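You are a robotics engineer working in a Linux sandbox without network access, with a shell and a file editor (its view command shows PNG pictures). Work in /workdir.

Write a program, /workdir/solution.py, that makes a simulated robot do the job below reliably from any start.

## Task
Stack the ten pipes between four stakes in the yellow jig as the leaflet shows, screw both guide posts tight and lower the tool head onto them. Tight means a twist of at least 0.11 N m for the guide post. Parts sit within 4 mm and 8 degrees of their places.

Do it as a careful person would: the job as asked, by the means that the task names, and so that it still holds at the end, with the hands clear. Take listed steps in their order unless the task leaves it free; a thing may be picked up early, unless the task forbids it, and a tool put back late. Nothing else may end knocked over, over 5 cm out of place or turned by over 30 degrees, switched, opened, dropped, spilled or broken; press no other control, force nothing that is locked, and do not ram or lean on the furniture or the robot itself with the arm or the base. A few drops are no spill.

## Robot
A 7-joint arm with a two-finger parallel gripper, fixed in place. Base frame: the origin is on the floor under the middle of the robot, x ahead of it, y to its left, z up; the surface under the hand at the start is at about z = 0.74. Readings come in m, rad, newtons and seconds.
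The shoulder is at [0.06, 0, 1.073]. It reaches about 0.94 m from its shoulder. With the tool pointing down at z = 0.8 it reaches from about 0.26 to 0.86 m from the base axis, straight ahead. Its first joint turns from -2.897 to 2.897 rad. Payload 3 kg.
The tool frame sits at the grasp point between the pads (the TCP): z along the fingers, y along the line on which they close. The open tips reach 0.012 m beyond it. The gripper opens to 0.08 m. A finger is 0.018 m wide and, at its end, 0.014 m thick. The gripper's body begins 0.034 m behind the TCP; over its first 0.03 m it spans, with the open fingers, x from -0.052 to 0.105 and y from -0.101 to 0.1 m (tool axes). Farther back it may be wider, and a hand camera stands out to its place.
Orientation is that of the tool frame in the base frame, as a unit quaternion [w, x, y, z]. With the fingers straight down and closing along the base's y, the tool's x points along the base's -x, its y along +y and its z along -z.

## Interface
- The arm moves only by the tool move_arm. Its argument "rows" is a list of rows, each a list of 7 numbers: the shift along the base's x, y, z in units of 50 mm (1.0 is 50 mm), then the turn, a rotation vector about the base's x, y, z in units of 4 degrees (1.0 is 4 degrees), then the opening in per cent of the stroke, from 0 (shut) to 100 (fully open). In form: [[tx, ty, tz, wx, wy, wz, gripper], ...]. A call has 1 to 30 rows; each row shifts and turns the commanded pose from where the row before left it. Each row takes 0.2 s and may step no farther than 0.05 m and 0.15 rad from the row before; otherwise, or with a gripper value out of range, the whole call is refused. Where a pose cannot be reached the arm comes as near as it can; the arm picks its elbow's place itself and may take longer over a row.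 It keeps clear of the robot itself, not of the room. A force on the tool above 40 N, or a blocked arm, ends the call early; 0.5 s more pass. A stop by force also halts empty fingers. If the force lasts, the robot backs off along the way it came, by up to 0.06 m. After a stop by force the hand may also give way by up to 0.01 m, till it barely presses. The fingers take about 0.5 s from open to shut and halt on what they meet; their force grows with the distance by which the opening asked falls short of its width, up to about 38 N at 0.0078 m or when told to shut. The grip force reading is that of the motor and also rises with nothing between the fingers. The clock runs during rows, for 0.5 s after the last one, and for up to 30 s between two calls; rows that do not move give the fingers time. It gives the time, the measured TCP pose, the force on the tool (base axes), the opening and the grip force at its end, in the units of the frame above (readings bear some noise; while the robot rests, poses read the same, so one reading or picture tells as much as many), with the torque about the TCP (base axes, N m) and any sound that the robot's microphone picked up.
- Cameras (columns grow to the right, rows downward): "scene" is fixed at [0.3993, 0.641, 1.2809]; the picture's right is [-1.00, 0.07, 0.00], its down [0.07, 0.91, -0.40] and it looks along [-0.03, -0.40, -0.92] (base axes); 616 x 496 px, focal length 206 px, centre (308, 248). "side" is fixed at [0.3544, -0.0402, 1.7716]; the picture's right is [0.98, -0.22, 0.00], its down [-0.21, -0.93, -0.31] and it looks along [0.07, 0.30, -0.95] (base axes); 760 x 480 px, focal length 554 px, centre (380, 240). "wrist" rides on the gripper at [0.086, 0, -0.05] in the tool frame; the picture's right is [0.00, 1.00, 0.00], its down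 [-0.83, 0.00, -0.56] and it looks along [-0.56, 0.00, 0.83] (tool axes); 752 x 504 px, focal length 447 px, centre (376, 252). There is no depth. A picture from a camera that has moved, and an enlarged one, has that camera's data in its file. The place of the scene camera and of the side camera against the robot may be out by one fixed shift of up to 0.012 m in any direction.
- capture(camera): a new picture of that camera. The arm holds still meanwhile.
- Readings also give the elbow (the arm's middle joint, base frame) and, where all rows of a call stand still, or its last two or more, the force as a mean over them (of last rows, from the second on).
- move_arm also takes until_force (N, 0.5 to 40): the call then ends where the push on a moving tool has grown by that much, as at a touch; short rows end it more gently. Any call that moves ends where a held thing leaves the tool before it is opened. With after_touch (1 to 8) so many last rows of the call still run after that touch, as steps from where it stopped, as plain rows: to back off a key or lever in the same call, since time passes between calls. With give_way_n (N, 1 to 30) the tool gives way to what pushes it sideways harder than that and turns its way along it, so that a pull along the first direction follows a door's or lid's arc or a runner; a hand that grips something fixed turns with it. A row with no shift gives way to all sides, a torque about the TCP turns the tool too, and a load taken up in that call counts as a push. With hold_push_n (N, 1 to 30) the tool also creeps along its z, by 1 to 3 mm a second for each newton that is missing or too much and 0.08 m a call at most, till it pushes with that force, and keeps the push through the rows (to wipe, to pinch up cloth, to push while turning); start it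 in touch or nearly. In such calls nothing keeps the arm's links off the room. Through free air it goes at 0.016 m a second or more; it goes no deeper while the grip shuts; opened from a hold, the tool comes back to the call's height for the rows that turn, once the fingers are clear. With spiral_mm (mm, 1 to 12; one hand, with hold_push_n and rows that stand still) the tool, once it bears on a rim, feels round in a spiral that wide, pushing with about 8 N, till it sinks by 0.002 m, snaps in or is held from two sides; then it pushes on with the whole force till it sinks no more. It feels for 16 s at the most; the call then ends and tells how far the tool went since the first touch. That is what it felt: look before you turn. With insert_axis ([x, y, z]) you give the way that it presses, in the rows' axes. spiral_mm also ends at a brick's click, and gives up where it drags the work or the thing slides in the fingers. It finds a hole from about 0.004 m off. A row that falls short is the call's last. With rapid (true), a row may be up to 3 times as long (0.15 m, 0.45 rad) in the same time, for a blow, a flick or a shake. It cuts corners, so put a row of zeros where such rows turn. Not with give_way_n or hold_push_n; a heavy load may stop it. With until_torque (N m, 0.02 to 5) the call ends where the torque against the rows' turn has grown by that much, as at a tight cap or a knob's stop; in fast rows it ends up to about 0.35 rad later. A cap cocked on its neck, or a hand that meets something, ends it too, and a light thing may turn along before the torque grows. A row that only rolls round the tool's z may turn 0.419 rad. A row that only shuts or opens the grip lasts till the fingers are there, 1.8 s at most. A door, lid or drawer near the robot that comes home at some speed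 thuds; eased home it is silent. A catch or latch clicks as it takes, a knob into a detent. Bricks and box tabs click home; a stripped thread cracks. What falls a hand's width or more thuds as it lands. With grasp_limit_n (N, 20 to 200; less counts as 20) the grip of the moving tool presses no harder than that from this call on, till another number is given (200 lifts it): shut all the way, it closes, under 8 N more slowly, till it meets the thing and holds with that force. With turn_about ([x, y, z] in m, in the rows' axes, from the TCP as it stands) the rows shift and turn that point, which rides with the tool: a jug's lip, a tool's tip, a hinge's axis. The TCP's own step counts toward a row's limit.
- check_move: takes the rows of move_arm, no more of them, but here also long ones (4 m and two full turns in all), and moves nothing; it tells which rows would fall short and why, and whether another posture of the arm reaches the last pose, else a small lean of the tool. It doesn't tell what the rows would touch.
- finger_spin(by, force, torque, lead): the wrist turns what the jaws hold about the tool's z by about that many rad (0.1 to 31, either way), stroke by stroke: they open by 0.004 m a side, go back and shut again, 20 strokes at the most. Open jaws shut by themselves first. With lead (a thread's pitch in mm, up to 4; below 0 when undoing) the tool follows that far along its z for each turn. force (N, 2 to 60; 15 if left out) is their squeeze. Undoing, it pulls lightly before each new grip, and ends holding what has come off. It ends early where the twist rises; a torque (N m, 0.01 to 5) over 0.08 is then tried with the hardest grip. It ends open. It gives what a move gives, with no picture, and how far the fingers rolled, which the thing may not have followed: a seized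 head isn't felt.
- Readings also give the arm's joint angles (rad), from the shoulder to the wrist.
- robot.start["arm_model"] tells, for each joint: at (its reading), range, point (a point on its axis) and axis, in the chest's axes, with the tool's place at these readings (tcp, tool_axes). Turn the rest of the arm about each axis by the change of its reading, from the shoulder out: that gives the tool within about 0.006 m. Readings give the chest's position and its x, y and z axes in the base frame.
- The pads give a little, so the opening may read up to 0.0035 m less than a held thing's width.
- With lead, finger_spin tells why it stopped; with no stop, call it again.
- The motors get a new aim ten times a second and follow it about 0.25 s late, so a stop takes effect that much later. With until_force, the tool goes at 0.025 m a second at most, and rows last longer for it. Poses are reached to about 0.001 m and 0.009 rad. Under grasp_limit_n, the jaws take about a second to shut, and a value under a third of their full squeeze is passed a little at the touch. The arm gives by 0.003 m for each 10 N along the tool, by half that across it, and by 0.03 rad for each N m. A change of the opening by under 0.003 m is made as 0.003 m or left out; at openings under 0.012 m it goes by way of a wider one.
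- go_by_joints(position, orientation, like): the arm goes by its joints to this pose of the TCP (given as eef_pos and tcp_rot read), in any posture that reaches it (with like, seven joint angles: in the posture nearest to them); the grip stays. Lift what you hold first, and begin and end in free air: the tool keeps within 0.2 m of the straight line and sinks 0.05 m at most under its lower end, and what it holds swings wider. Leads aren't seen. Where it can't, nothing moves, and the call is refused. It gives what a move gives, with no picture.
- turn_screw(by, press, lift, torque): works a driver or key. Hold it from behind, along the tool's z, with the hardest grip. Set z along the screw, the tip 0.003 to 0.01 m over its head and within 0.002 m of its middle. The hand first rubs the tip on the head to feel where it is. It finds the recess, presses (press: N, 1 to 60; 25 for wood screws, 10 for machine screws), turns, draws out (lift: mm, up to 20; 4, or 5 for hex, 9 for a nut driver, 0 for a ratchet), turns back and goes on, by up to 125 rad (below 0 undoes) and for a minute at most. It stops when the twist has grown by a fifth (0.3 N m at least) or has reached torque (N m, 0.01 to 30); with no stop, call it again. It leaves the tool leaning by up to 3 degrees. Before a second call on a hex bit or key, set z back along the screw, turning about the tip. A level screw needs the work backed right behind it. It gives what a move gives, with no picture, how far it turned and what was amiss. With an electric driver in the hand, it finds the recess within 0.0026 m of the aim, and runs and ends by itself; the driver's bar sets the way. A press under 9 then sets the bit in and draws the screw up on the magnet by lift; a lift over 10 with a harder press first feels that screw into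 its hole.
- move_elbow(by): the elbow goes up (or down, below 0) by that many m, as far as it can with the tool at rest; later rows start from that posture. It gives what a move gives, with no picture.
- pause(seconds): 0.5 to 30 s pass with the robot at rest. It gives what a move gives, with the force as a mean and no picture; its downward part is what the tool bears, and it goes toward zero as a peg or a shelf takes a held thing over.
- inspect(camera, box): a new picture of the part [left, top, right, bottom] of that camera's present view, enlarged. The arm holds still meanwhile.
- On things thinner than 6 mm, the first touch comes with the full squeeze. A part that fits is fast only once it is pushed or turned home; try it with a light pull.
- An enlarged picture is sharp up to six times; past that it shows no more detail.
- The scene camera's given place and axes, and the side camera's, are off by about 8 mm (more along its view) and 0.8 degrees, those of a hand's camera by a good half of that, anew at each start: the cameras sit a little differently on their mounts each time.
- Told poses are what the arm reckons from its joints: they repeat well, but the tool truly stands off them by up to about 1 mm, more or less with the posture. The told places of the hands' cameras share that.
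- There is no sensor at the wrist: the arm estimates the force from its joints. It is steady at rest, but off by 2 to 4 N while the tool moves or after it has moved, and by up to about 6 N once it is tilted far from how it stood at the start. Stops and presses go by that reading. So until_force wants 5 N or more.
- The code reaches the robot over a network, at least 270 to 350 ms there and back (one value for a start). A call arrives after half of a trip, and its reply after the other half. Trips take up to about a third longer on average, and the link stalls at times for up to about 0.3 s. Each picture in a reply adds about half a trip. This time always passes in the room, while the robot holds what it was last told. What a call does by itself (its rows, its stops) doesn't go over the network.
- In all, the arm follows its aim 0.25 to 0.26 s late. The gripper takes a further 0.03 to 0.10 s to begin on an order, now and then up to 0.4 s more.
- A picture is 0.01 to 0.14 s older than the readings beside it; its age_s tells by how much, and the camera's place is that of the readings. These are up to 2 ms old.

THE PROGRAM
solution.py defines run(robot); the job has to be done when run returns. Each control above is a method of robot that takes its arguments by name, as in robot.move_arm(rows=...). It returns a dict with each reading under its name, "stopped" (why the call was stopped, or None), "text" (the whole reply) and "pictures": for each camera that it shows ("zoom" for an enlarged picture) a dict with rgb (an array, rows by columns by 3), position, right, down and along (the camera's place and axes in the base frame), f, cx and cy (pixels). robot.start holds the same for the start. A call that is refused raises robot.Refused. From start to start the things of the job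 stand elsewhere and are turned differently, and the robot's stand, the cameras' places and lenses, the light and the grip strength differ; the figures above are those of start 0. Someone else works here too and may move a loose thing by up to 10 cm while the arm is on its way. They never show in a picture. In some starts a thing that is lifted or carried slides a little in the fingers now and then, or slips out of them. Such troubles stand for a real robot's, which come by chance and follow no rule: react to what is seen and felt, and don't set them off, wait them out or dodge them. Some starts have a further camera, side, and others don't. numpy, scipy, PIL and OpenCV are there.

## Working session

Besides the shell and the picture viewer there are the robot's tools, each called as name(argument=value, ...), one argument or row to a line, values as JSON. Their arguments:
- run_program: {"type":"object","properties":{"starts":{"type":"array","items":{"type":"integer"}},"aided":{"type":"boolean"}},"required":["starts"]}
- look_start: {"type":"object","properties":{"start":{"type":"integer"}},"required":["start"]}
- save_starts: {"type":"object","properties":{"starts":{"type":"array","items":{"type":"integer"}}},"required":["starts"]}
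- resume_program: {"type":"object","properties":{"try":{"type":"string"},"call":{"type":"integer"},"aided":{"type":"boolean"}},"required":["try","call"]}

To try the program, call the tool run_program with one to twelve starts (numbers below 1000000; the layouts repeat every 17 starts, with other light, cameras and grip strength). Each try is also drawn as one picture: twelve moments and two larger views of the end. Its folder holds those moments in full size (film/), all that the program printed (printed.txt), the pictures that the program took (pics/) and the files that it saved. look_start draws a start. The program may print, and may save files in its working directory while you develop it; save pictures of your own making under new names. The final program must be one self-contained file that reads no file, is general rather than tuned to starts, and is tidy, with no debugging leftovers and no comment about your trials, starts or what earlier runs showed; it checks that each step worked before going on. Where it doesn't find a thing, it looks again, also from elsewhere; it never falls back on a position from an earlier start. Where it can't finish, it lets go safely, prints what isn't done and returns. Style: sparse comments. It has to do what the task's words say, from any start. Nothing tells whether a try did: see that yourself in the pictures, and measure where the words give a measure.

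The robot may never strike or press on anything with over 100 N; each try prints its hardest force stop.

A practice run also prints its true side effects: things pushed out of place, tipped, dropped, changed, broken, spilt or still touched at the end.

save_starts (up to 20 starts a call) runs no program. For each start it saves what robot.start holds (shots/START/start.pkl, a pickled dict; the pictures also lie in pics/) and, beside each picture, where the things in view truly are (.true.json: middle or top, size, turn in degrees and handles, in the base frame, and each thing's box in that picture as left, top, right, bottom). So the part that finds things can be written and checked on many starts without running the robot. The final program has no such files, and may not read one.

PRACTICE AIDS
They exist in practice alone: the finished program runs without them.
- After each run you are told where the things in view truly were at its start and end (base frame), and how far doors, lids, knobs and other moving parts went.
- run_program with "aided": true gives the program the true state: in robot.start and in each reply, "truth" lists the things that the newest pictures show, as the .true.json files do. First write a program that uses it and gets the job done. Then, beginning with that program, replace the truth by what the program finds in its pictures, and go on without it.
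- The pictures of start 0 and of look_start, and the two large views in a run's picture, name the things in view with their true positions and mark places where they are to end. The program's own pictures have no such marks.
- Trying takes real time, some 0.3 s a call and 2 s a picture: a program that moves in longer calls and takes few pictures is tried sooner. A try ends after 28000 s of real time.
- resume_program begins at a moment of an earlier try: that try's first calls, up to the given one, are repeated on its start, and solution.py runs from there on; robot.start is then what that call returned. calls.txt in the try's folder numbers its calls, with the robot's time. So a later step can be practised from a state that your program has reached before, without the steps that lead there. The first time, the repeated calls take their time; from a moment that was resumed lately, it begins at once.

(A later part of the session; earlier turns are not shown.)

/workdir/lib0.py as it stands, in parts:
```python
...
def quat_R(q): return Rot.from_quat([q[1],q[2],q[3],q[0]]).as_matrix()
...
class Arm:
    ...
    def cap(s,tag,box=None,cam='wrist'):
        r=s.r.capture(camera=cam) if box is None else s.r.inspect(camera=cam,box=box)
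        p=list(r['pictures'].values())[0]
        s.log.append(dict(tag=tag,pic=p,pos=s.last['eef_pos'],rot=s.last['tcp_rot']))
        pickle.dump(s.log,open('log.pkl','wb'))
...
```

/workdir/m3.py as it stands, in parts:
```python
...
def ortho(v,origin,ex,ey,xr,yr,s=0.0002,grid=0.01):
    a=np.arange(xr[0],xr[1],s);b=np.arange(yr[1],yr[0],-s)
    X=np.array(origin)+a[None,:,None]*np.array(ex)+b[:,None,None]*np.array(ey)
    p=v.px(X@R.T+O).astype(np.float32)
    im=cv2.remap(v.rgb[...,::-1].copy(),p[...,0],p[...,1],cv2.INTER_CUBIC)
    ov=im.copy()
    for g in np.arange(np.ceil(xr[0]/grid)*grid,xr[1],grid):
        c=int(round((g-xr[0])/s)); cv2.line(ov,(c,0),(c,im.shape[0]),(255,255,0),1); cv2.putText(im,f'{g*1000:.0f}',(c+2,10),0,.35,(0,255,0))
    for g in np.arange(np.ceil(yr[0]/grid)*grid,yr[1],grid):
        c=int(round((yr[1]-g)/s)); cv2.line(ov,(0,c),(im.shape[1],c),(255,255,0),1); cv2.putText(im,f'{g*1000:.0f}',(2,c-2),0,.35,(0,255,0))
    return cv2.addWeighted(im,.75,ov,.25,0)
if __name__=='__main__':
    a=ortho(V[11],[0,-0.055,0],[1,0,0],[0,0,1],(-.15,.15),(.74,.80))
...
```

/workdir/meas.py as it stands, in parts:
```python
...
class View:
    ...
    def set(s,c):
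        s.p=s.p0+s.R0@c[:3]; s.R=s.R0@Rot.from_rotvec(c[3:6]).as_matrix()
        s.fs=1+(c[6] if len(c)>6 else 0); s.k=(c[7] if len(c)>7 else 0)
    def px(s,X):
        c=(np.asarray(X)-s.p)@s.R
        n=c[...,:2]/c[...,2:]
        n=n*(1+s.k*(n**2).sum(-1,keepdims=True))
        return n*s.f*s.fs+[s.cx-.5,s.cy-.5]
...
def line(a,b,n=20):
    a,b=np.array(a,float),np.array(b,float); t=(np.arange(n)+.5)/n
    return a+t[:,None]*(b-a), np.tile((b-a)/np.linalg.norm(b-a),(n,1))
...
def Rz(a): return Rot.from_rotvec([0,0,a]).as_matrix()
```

View /workdir/v/a.png

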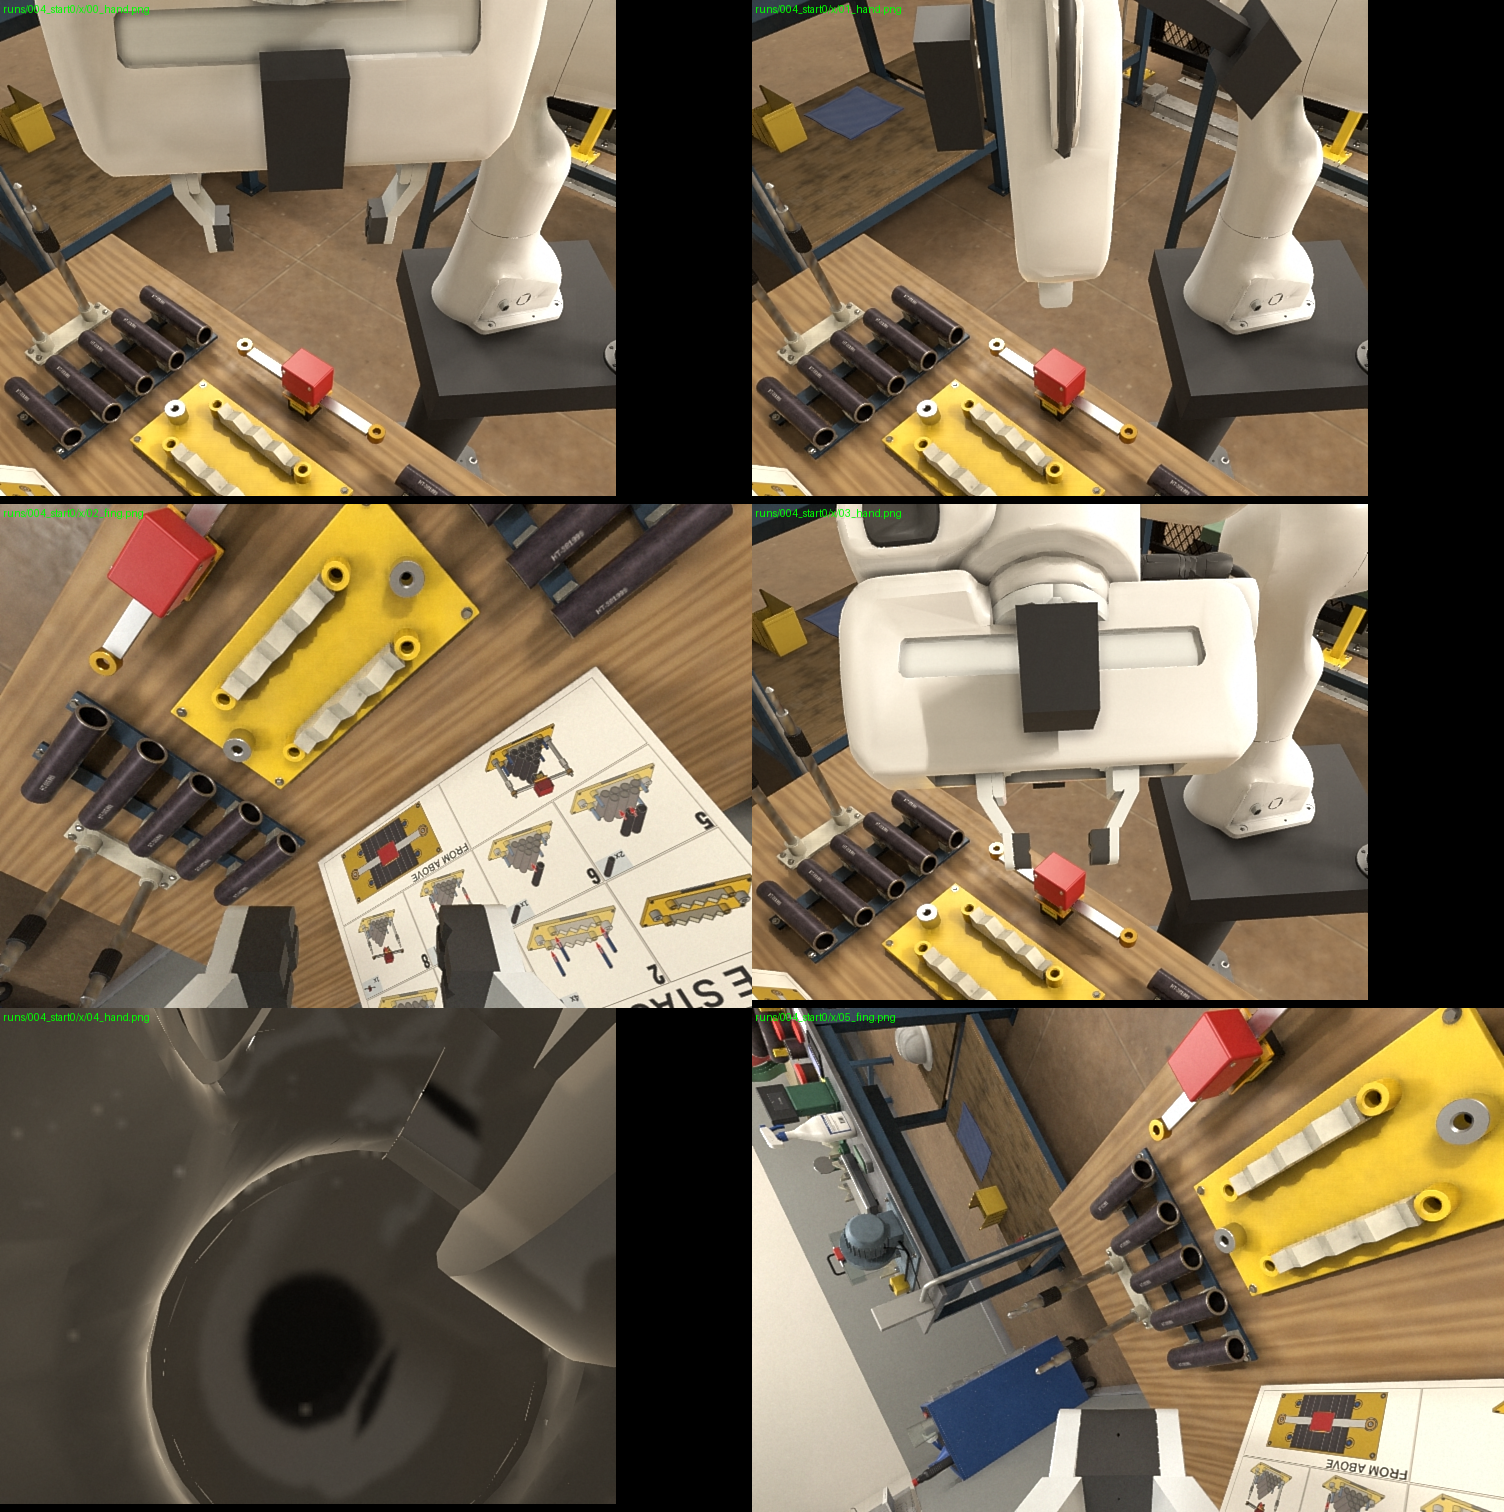

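View /workdir/v/b.png

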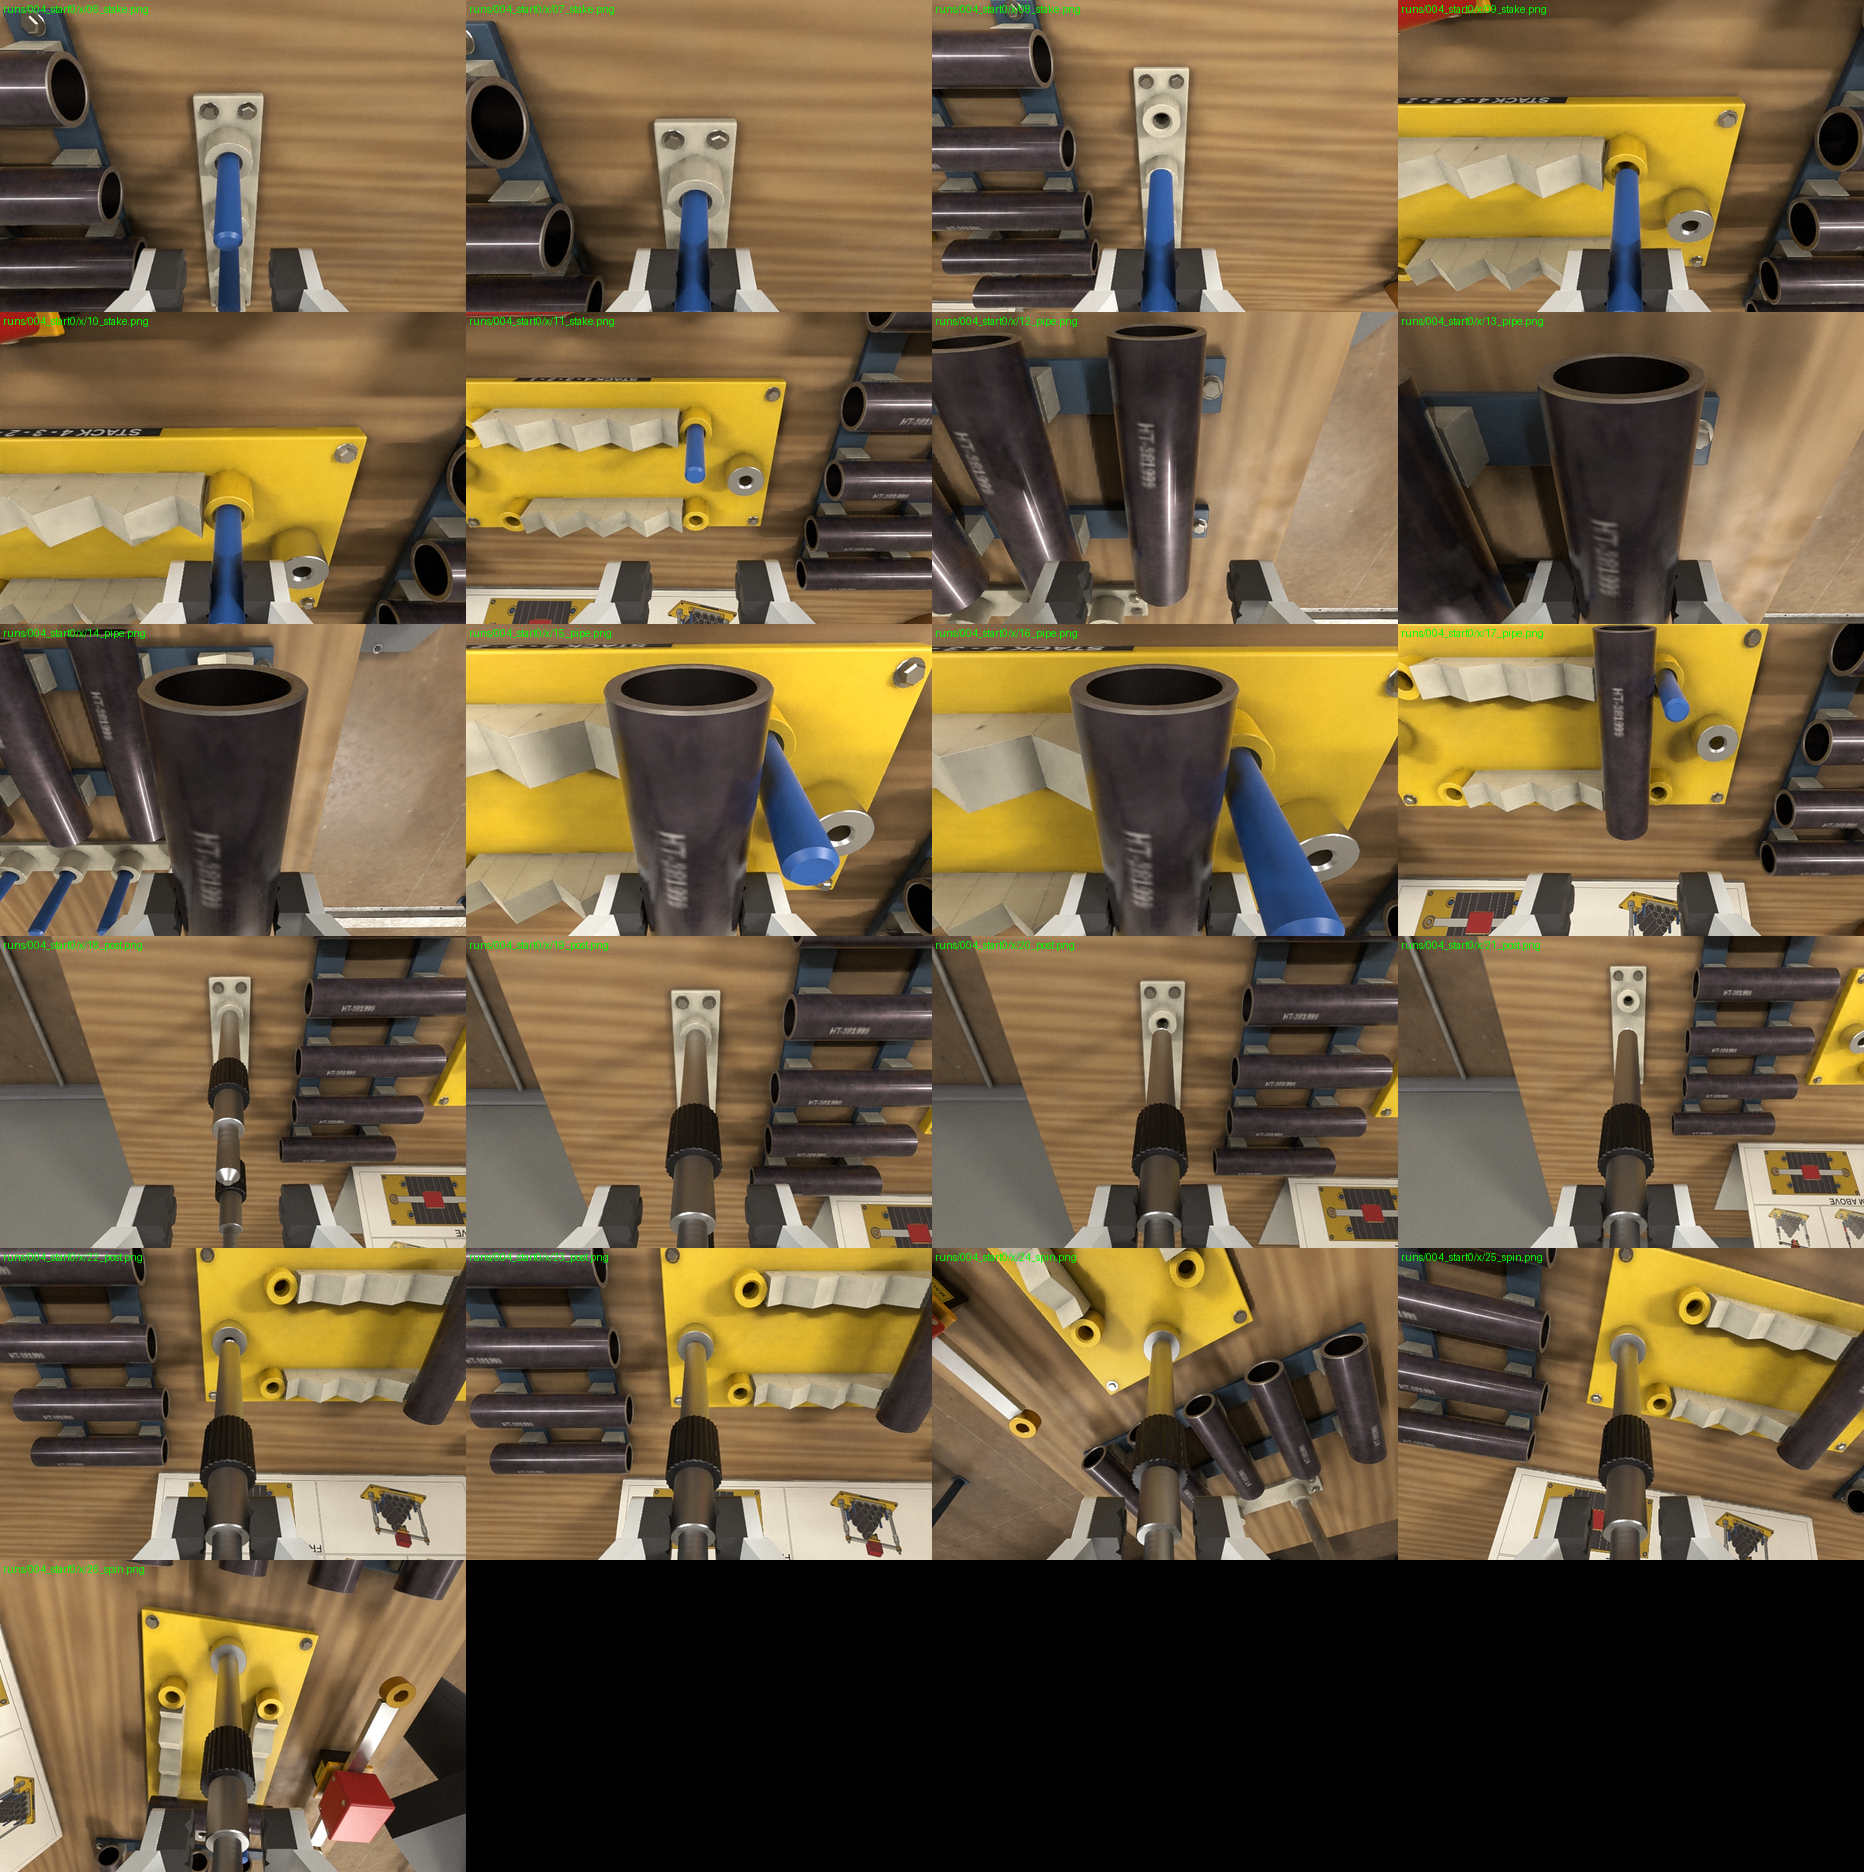

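```bash
cd /workdir; cat > m4.py <<'E'
from meas import *
from lib0 import quat_R
L=pickle.load(open('runs/004_start0/log.pkl','rb')); V=[View(l['pic']) for l in L]
def ortho(v,O,R,origin,ex,ey,xr,yr,s=0.0003,grid=0.01):
    a=np.arange(xr[0],xr[1],s);b=np.arange(yr[1],yr[0],-s)
    X=np.array(origin)+a[None,:,None]*np.array(ex)+b[:,None,None]*np.array(ey)
    p=v.px(X@R.T+O).astype(np.float32)
    im=cv2.remap(v.rgb[...,::-1].copy(),p[...,0],p[...,1],cv2.INTER_CUBIC)
    ov=im.copy()
    for g in np.arange(np.ceil(xr[0]/grid)*grid,xr[1],grid):
        c=int(round((g-xr[0])/s)); cv2.line(ov,(c,0),(c,im.shape[0]),(255,255,0),1); cv2.putText(im,f'{g*1000:.0f}',(c+2,10),0,.3,(0,255,0))
    for g in np.arange(np.ceil(yr[0]/grid)*grid,yr[1],grid):
        c=int(round((yr[1]-g)/s)); cv2.line(ov,(0,c),(im.shape[1],c),(255,255,0),1); cv2.putText(im,f'{g*1000:.0f}',(2,c-2),0,.3,(0,255,0))
    return cv2.addWeighted(im,.75,ov,.25,0)
if __name__=='__main__':
  a=ortho(V[3],np.array(L[3]['pos']),quat_R(L[3]['rot']),[0.009,0,0],[0,1,0],[0,0,-1],(-.13,.13),(-.03,.14))
  b=ortho(V[1],np.array(L[1]['pos']),quat_R(L[1]['rot']),[0,0.018,0],[1,0,0],[0,0,-1],(-.13,.13),(-.03,.14))
  cv2.imwrite('v/a.png',np.hstack([a,b]))
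  import json
  ims=[]
  for i in range(17):
    s=pickle.load(open(f'shots/{i}/start.pkl','rb'))
    T=[t for c in ('scene','side','wrist') for t in json.load(open(f'shots/{i}/pics/000_{c}.true.json'))['things']]
    R=Rz(-np.pi/4); O=np.array([t for t in T if t['name']=='guide post'][0]['centre'])-R@[.4,-.045,0];O[2]=0
    pp=sorted(set(tuple(np.round((np.array(t['centre'])-O)@R*1000)[:2].astype(int).tolist()) for t in T if 'pipe' in t['name']),key=lambda q:(q[0]>0,q[1]))
    print(i,O.round(3),s['arm_model']['point'][0],pp,[(np.round((np.array(t['centre'])-O)@R*1000)[:2],t['yaw']+45) for t in T if 'head' in t['name']][0])
    ims.append(ortho(View(s['pictures']['side']),O,R,[0,0,.75],[1,0,0],[0,1,0],(-.6,.6),(-.3,.5),s=.0026,grid=.1))
  ims+=[0*ims[0]]*3
  cv2.imwrite('v/b.png',np.vstack([np.hstack(ims[4*k:4*k+4]) for k in range(5)]))
E
python3 m4.py
```

```text
0 [0.477 0.322 0.   ] [0.06, 0.0, 0.0] [(-258, -128), (-262, -63), (-266, 0), (-263, 65), (-267, 128), (265, -128), (260, -63), (261, 0), (258, 65), (268, 128)] (array([  -2., -148.]), 1.0)
1 [0.548 0.393 0.   ] [0.06, 0.0, 0.0] [(-259, -128), (-261, -64), (-266, 0), (-263, 64), (-266, 128), (266, -128), (261, -64), (261, 0), (258, 63), (267, 128)] (array([   4., -136.]), -4.0)
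2 [0.407 0.393 0.   ] [0.06, 0.0, 0.0] [(-259, -128), (-262, -65), (-267, 0), (-263, 64), (-266, 128), (266, -128), (260, -65), (261, 0), (257, 64), (267, 128)] (array([ -24., -161.]), -5.0)
3 [0.548 0.393 0.   ] [0.06, 0.0, 0.0] [(-259, -128), (-261, -64), (-266, 0), (-263, 64), (-266, 128), (266, -128), (261, -64), (261, 0), (258, 63), (267, 128)] (array([  11., -154.]), 5.0)
4 [0.513 0.357 0.   ] [0.06, 0.0, 0.0] [(-260, -128), (-263, -64), (-267, 0), (-263, 64), (-267, 128), (265, -128), (259, -64), (261, 0), (257, 64), (266, 128)] (array([ -35., -145.]), 0.0)
5 [0.513 0.428 0.   ] [0.06, 0.0, 0.0] [(-259, -128), (-263, -64), (-267, 0), (-263, 64), (-267, 128), (265, -128), (259, -64), (261, 0), (257, 64), (267, 128)] (array([  27., -170.]), 22.0)
6 [0.477 0.393 0.   ] [0.06, 0.0, 0.0] [(-258, -128), (-261, -64), (-266, 0), (-263, 65), (-266, 128), (266, -128), (261, -64), (261, 0), (259, 64), (268, 128)] (array([   8., -123.]), -3.0)
7 [0.513 0.428 0.   ] [0.06, 0.0, 0.0] [(-259, -128), (-263, -64), (-267, 0), (-263, 64), (-267, 128), (265, -128), (259, -64), (261, 0), (257, 64), (267, 128)] (array([  13., -133.]), 4.0)
8 [0.442 0.428 0.   ] [0.06, 0.0, 0.0] [(-259, -128), (-262, -63), (-266, 0), (-263, 64), (-267, 128), (265, -128), (259, -64), (261, 0), (257, 64), (266, 128)] (array([ -14., -150.]), -4.0)
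9 [0.548 0.393 0.   ] [0.06, 0.0, 0.0] [(-259, -128), (-261, -64), (-266, 0), (-263, 64), (-266, 128), (266, -128), (261, -64), (261, 0), (258, 63), (267, 128)] (array([  11., -124.]), 193.0)
10 [0.407 0.463 0.   ] [0.06, 0.0, 0.0] [(-260, -128), (-263, -64), (-268, 0), (-263, 64), (-267, 128), (265, -128), (259, -64), (260, 0), (257, 64), (266, 128)] (array([  24., -161.]), 2.0)
11 [0.477 0.463 0.   ] [0.06, 0.0, 0.0] [(-259, -127), (-262, -63), (-267, 1), (-263, 65), (-266, 129), (265, -128), (260, -63), (261, 1), (258, 65), (267, 129)] (array([   4., -140.]), 1.0)
12 [0.583 0.428 0.   ] [0.06, 0.0, 0.0] [(-258, -128), (-262, -63), (-266, 0), (-263, 65), (-266, 129), (265, -128), (260, -63), (261, 0), (258, 65), (268, 128)] (array([  19., -115.]), 221.0)
13 [0.477 0.463 0.   ] [0.06, 0.0, 0.0] [(-259, -127), (-262, -63), (-267, 1), (-263, 65), (-266, 129), (265, -128), (260, -63), (261, 1), (258, 65), (267, 129)] (array([  34., -166.]), -2.0)
14 [0.548 0.393 0.   ] [0.06, 0.0, 0.0] [(-259, -128), (-261, -64), (-266, 0), (-263, 64), (-266, 128), (266, -128), (261, -64), (261, 0), (258, 63), (267, 128)] (array([  22., -147.]), -6.0)
15 [0.442 0.428 0.   ] [0.06, 0.0, 0.0] [(-259, -128), (-262, -63), (-266, 0), (-263, 64), (-267, 128), (265, -128), (259, -64), (261, 0), (257, 64), (266, 128)] (array([  39., -164.]), -3.0)
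16 [0.477 0.393 0.   ] [0.06, 0.0, 0.0] [(-258, -128), (-261, -64), (-266, 0), (-263, 65), (-266, 128), (266, -128), (261, -64), (261, 0), (259, 64), (268, 128)] (array([   5., -109.]), 189.0)
```

View /workdir/v/a.png

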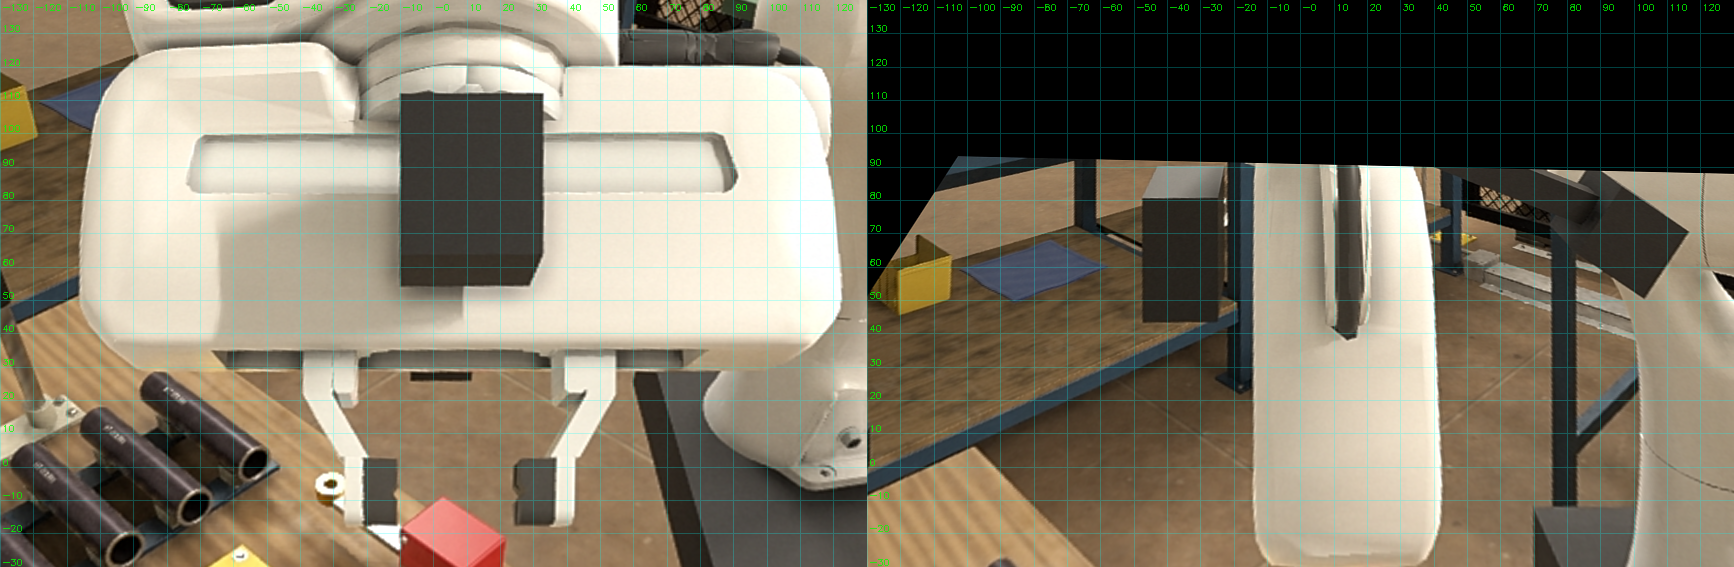

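View /workdir/v/b.png

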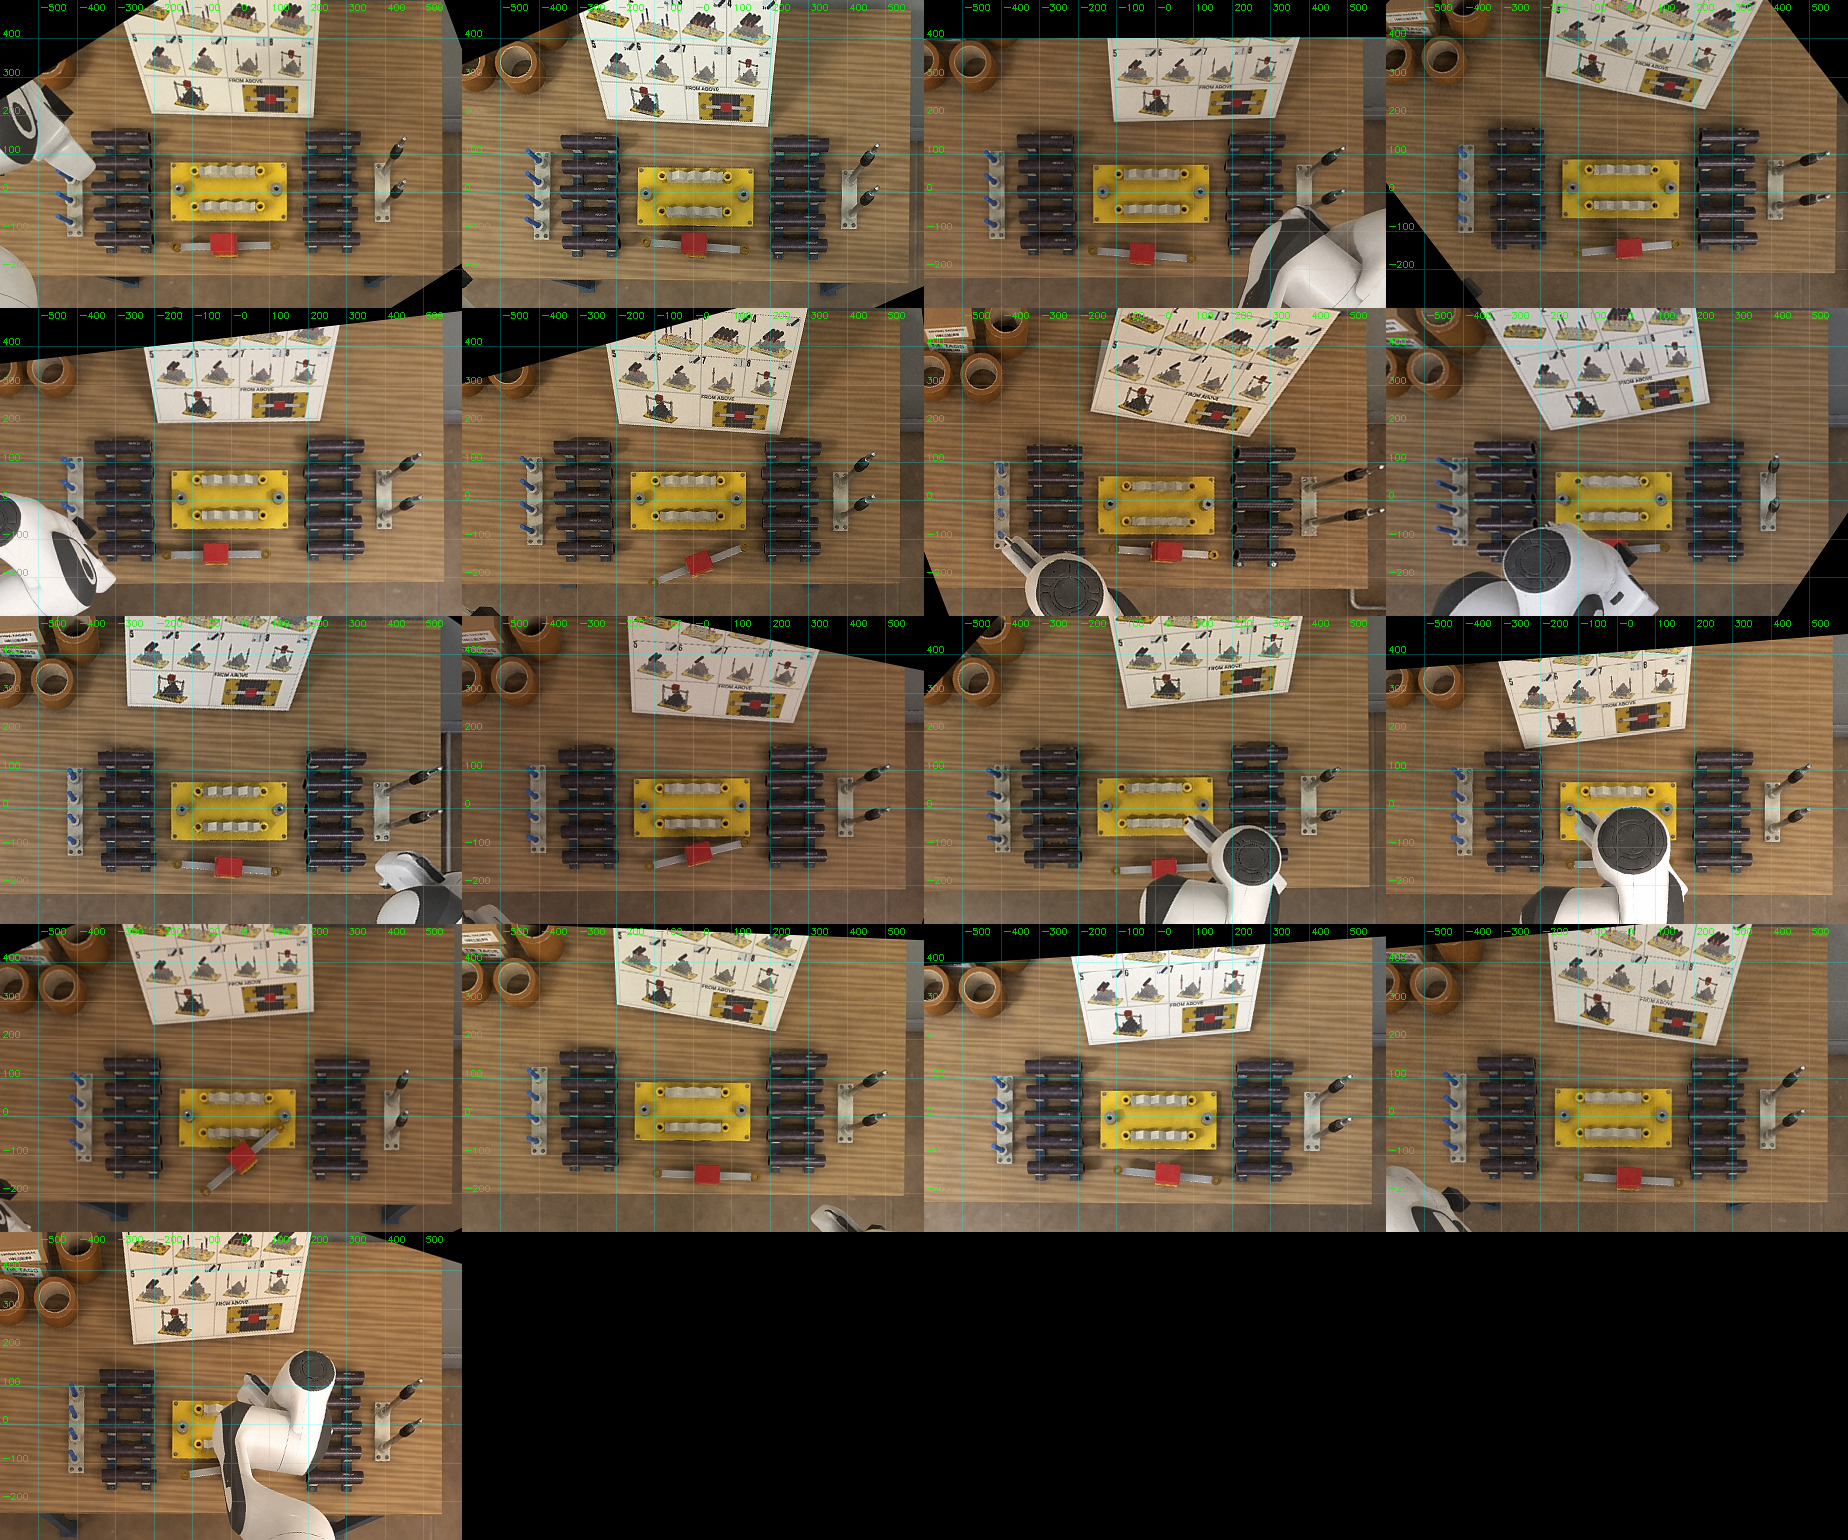

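```bash
cd /workdir; cat > lib1.py <<'E'
import numpy as np, cv2, pickle
from scipy.spatial.transform import Rotation as Rot
np.set_printoptions(precision=4,suppress=True,linewidth=150)
d=np.radians
def quat_R(q): return Rot.from_quat([q[1],q[2],q[3],q[0]]).as_matrix()
def toolR(yaw,pitch=0.0,roll=0.0):
    c,s=np.cos(yaw),np.sin(yaw)
    R=np.array([[-c,-s,0],[-s,c,0],[0,0,-1.0]])
    return R@Rot.from_rotvec([roll,0,0]).as_matrix()@Rot.from_rotvec([0,-pitch,0]).as_matrix()
def span(p,R):
    F=p-.207*R[:,2]-[.06,0,1.073]; h=F@R[:,2]
    return np.hypot(np.linalg.norm(F-h*R[:,2])-.088,h)
class Arm:
    def __init__(s,robot,g=100):
        s.r=robot; s.last=robot.start; s.g=g; s.log=[]; s.cp,s.cR=s.p,s.R; s.truth=robot.start.get('truth')
    @property
    def p(s): return np.array(s.last['eef_pos'])
    @property
    def R(s): return quat_R(s.last['tcp_rot'])
    def say(s,tag):
        l=s.last; print(tag,l['time'],'F',l['contact_force'],'w',l['width'],l['gripper_force'],(l['stopped'] or '')[:150],[x for x in l['text'].split('\n') if 'sound' in x or 'heard' in x or 'short' in x or 'micro' in x] or '')
    def sync(s): s.cp,s.cR=s.p,s.R
    def go(s,*way,g=None,step=0.04,hold=0,tag='',**kw):
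        if g is not None: s.g=g
        rows=[];cp,cR=s.cp,s.cR
        for p,R in way:
            dd=p-cp; w=Rot.from_matrix(R@cR.T).as_rotvec()
            n=int(max(1,np.ceil(np.linalg.norm(dd)/step),np.ceil(np.linalg.norm(w)/0.14)))
            rows+=[list(dd/n/0.05)+list(np.degrees(w)/n/4)+[s.g]]*n; cp,cR=np.array(p),R
        rows+=[[0]*6+[s.g]]*hold
        while rows:
            s.last=s.r.move_arm(rows=rows[:30],**kw); rows=rows[30:]
            if s.last['stopped']: break
        e=s.p-cp; er=Rot.from_matrix(s.R@cR.T).as_rotvec()
        s.say('%s go z %.4f span %.3f err %s %s'%(tag,s.p[2],span(cp,cR),np.round(e*1000,1),np.round(np.degrees(er),1)))
        if s.last['stopped'] or np.linalg.norm(e)>.004: s.sync()
        else: s.cp,s.cR=cp+.2*e,Rot.from_rotvec(.2*er).as_matrix()@cR
        return s.last
    def grip(s,g,n=1,**kw):
        s.g=g; s.last=s.r.move_arm(rows=[[0]*6+[g]]*n,**kw); s.say('grip')
    def cap(s,tag,box=None,cam='wrist'):
        r=s.r.capture(camera=cam) if box is None else s.r.inspect(camera=cam,box=box)
        p=dict(list(r['pictures'].values())[0]); s.truth=r.get('truth')
        s.log.append(dict(tag=tag,pic=p,pos=s.last['eef_pos'],rot=s.last['tcp_rot'],width=s.last['width'],truth=s.truth))
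    def save(s): pickle.dump(s.log,open('log.pkl','wb'))
U=np.array([1,-1,0])/2**.5; V=np.array([1,1,0])/2**.5; Z=np.array([0,0,1.])
E
cat lib1.py > solution.py; cat >> solution.py <<'E'
def things(t): return t['things'] if isinstance(t,dict) else t
def run(robot):
    a=Arm(robot)
    try: job(robot,a)
    finally: a.save()
def job(robot,a):
    T=things(a.truth)
    J=np.array([t for t in T if t['name']=='guide post'][0]['centre'])-.4*U+.045*V; J[2]=0
    P=lambda u,v,z: J+u*U+v*V+z*Z
    def view(target,yaw,pitch,dist):
        while True:
            R=toolR(d(yaw),d(pitch))
            p=target-R@np.array([-0.5622,0,0.827])*dist-R@np.array([0.086,0,-0.05])
            if span(p,R)<.705: break
            pitch+=2
        a.go((p,R),tag='view')
    def head():
        t=[t for t in things(a.truth) if 'head' in t['name']][0]
        return np.array(t['centre'])*[1,1,0],(t['yaw']+45+90)%180-90
    a.go((P(0,-.1,1.12),toolR(d(45)))); a.cap('over')
    for yaw,pitch,dist in [(-35,-10,.34),(45,-25,.3),(125,-10,.34),(45,5,.3)]:
        view(P(0,0,0.76),yaw,pitch,dist); a.cap('jig')
    h,hy=head()
    if (h-J)@V+.124*abs(np.sin(d(hy)))>-.07:
        R=toolR(d(45+hy)); a.go((h+.88*Z,R),g=100); a.cap('headsrc'); a.go((h+.813*Z,R)); a.grip(0); a.go((h+.83*Z,R)); a.cap('headheld')
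        R=toolR(d(45)); a.go((P(0,-.155,.83),R)); a.go((P(0,-.155,.81),R),until_force=6); a.grip(100); a.go((P(0,-.155,.95),R))
    view(P(.32,0,.78),45,-10,.42); a.cap('survey')
    view(P(-.32,0,.78),45,-10,.42); a.cap('survey')
    for v,(su,sv) in zip([-.0825,-.0275,.0275,.0825],[(.083,.045),(-.083,.045),(.083,-.045),(-.083,-.045)]):
        p=P(-.4,v,.807); t=0
        while span(p,toolR(d(45),d(t)))>.708: t+=1
        R=toolR(d(45),d(t)); print('STAKE',v,t)
        a.go((p+.11*Z,R),(p+.04*Z,R),g=40); a.cap('stakesrc')
        a.go((p,R)); a.grip(0)
        q=P(su,sv,.807+.006)
        a.go((p+.10*Z,R),(q+.095*Z,R),(q+.03*Z,R)); a.cap('stakeheld')
        if a.last['width']<.005 or a.last['stopped']: print('LOST'); a.go((q+.2*Z,R)); a.cap('lost'); a.cap('lost',cam='scene'); continue
        a.go((q+.03*Z,R))
        a.go((q-.004*Z,R),until_force=7); a.grip(40); a.go((q+.1*Z,R)); a.cap('stakeput')
    pitch=.0387; rise=.0276; z0=.790
    seats=[(1.5,0,0,0),(.5,0,-.012,0),(-.5,0,-.012,0),(-1.5,0,0,27),(1,1,0,0),(0,1,-.012,0),(-1,1,-.012,0),(.5,2,0,0),(-.5,2,-.012,0),(0,3,0,0)]
    src=[(-.259,-.128),(-.262,-.064),(-.2665,0),(-.263,.064),(-.2665,.128),(.2655,-.128),(.260,-.064),(.261,0),(.2578,.064),(.267,.128)]
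    for (u,v),(k,row,shift,roll) in zip(src,seats):
        c=P(u,v,.7715); yaw=135 if u<0 else -45; sg=1 if u<0 else -1
        t=15 if v>.1 else 0
        while span(c-.0045*toolR(d(yaw),0,d(sg*t))[:,2],toolR(d(yaw),0,d(sg*t)))>.711 and t<32: t+=1
        R=toolR(d(yaw),0,d(sg*t)); print('PIPE',u,v,t,R[:,2]@V)
        assert R[:,2]@V>=-1e-6
        p=c-.0045*R[:,2]; top=max(.87,z0+row*rise+.06)
        a.go((p*[1,1,0]+(top+.02)*Z-.03*R[:,2],R),(p-.05*R[:,2],R),g=58); a.cap('pipesrc')
        a.go((p,R)); a.grip(0)
        R2=toolR(d(45),0,d(roll)); 
        if roll and R2[:,2]@U<0: R2=toolR(d(45),0,d(-roll))
        lift=.0085 if roll else (.0073 if row==0 else .0053) if shift else 0
        q=P(k*pitch+shift,0,z0+row*rise+lift)-.0045*R2[:,2]
        a.go((p-.03*R[:,2],R),((p-.03*R[:,2])*[1,1,0]+top*Z,R),(q*[1,1,0]+top*Z,R2),(q+.015*Z,R2)); a.cap('pipeheld')
        if a.last['width']<.02 or a.last['stopped']: print('LOST'); a.go((q+.2*Z,R2)); a.cap('lost'); a.cap('lost',cam='scene'); continue
        a.go((q-(0 if roll else .004)*Z,R2),until_force=6)
        a.grip(48); a.go((a.cp-.03*R2[:,2],R2),step=.005); a.go((q+.09*Z,toolR(d(45)))); a.cap('pipeput')
    for v,bu in ((-.045,-.124),(.045,.124)):
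        p=P(.4,v,.922); t=0; yaw=20
        while span(p+.04*Z,toolR(d(yaw),d(t)))>.708: t+=1
        R=toolR(d(yaw),d(t)); print('POST',v,t)
        a.go((a.cp*[1,1,0]+1.03*Z,a.cR),(p+.1*Z-.03*R[:,2],R),(p-.05*R[:,2]+.01*Z,R),g=45); a.cap('postsrc')
        a.go((p-.02*R[:,2],R),(p,R)); a.grip(0)
        q=P(bu,0,.922+.0126)
        a.go((p+.03*Z,R),(P(.33,v,1.0),R),(P(.2,0,1.08 if bu<0 else 1.0),R),(q*[1,1,0]+(1.08 if bu<0 else 1.0)*Z,R),(q+.015*Z,R)); a.cap('postheld')
        if a.last['width']<.005 or a.last['stopped']: print('LOST'); a.go((q+.2*Z,R)); a.cap('lost'); a.cap('lost',cam='scene'); continue
        a.go((q+.015*Z,R))
        a.go((q-.006*Z,R),until_force=6)
        if t:
            q=a.cp; a.grip(45); a.cap('postfree'); R=toolR(d(yaw)); a.go((q+.002*Z,R)); a.cap('postfree')
        for i in range(3):
            a.last=robot.finger_spin(by=30,force=20,torque=0.2,lead=1.5); a.say('spin z %.4f'%a.p[2]); print(a.last['text'].split('\n')[-3:])
            if 'rose' in a.last['text']: break
        a.sync(); a.cap('posttight'); a.go((a.cp+.09*Z,a.cR),g=45)
        j7=a.last['joint angles'][6]; y=np.arctan2(-a.cR[1,0],-a.cR[0,0]); az=np.arctan2(a.cp[1],a.cp[0]-.06)
        y+=2*np.pi*np.round((az-j7-y)/2/np.pi)
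        a.go(*[(a.cp,toolR(y+(d(45)-y)*k/3)) for k in(1,2,3)]); a.cap('postput')
    a.go((P(0,-.15,1.03),toolR(d(45)))); a.cap('headfind')
    h,hy=head(); t=20 if (h-J)@V>-.135 else 0
    R=toolR(d(45+hy),d(t)); a.go((h+.813*Z-.07*R[:,2],R),g=100); a.cap('headsrc')
    h2,hy2=head(); print('head',h,hy,h2,hy2); h=h2; R=toolR(d(45+hy2),d(t))
    a.go((h+.813*Z-.04*R[:,2],R),(h+.813*Z,R)); a.grip(0)
    R2=toolR(d(45),d(t)); q=P(0,0,.813+.154)
    a.go((h+.85*Z,R),(h+1.02*Z,R2),(q+.05*Z,R2),(q+.04*Z,R2)); a.cap('headheld')
    a.go((q+.04*Z,R2)); a.go((q-.005*Z,R2),until_force=8); a.grip(100); a.go((q+.1*Z,R2)); a.cap('headput')
    view(P(0,0,.85),45,15,.35); a.cap('end')
E
```

```text
(no output)
```

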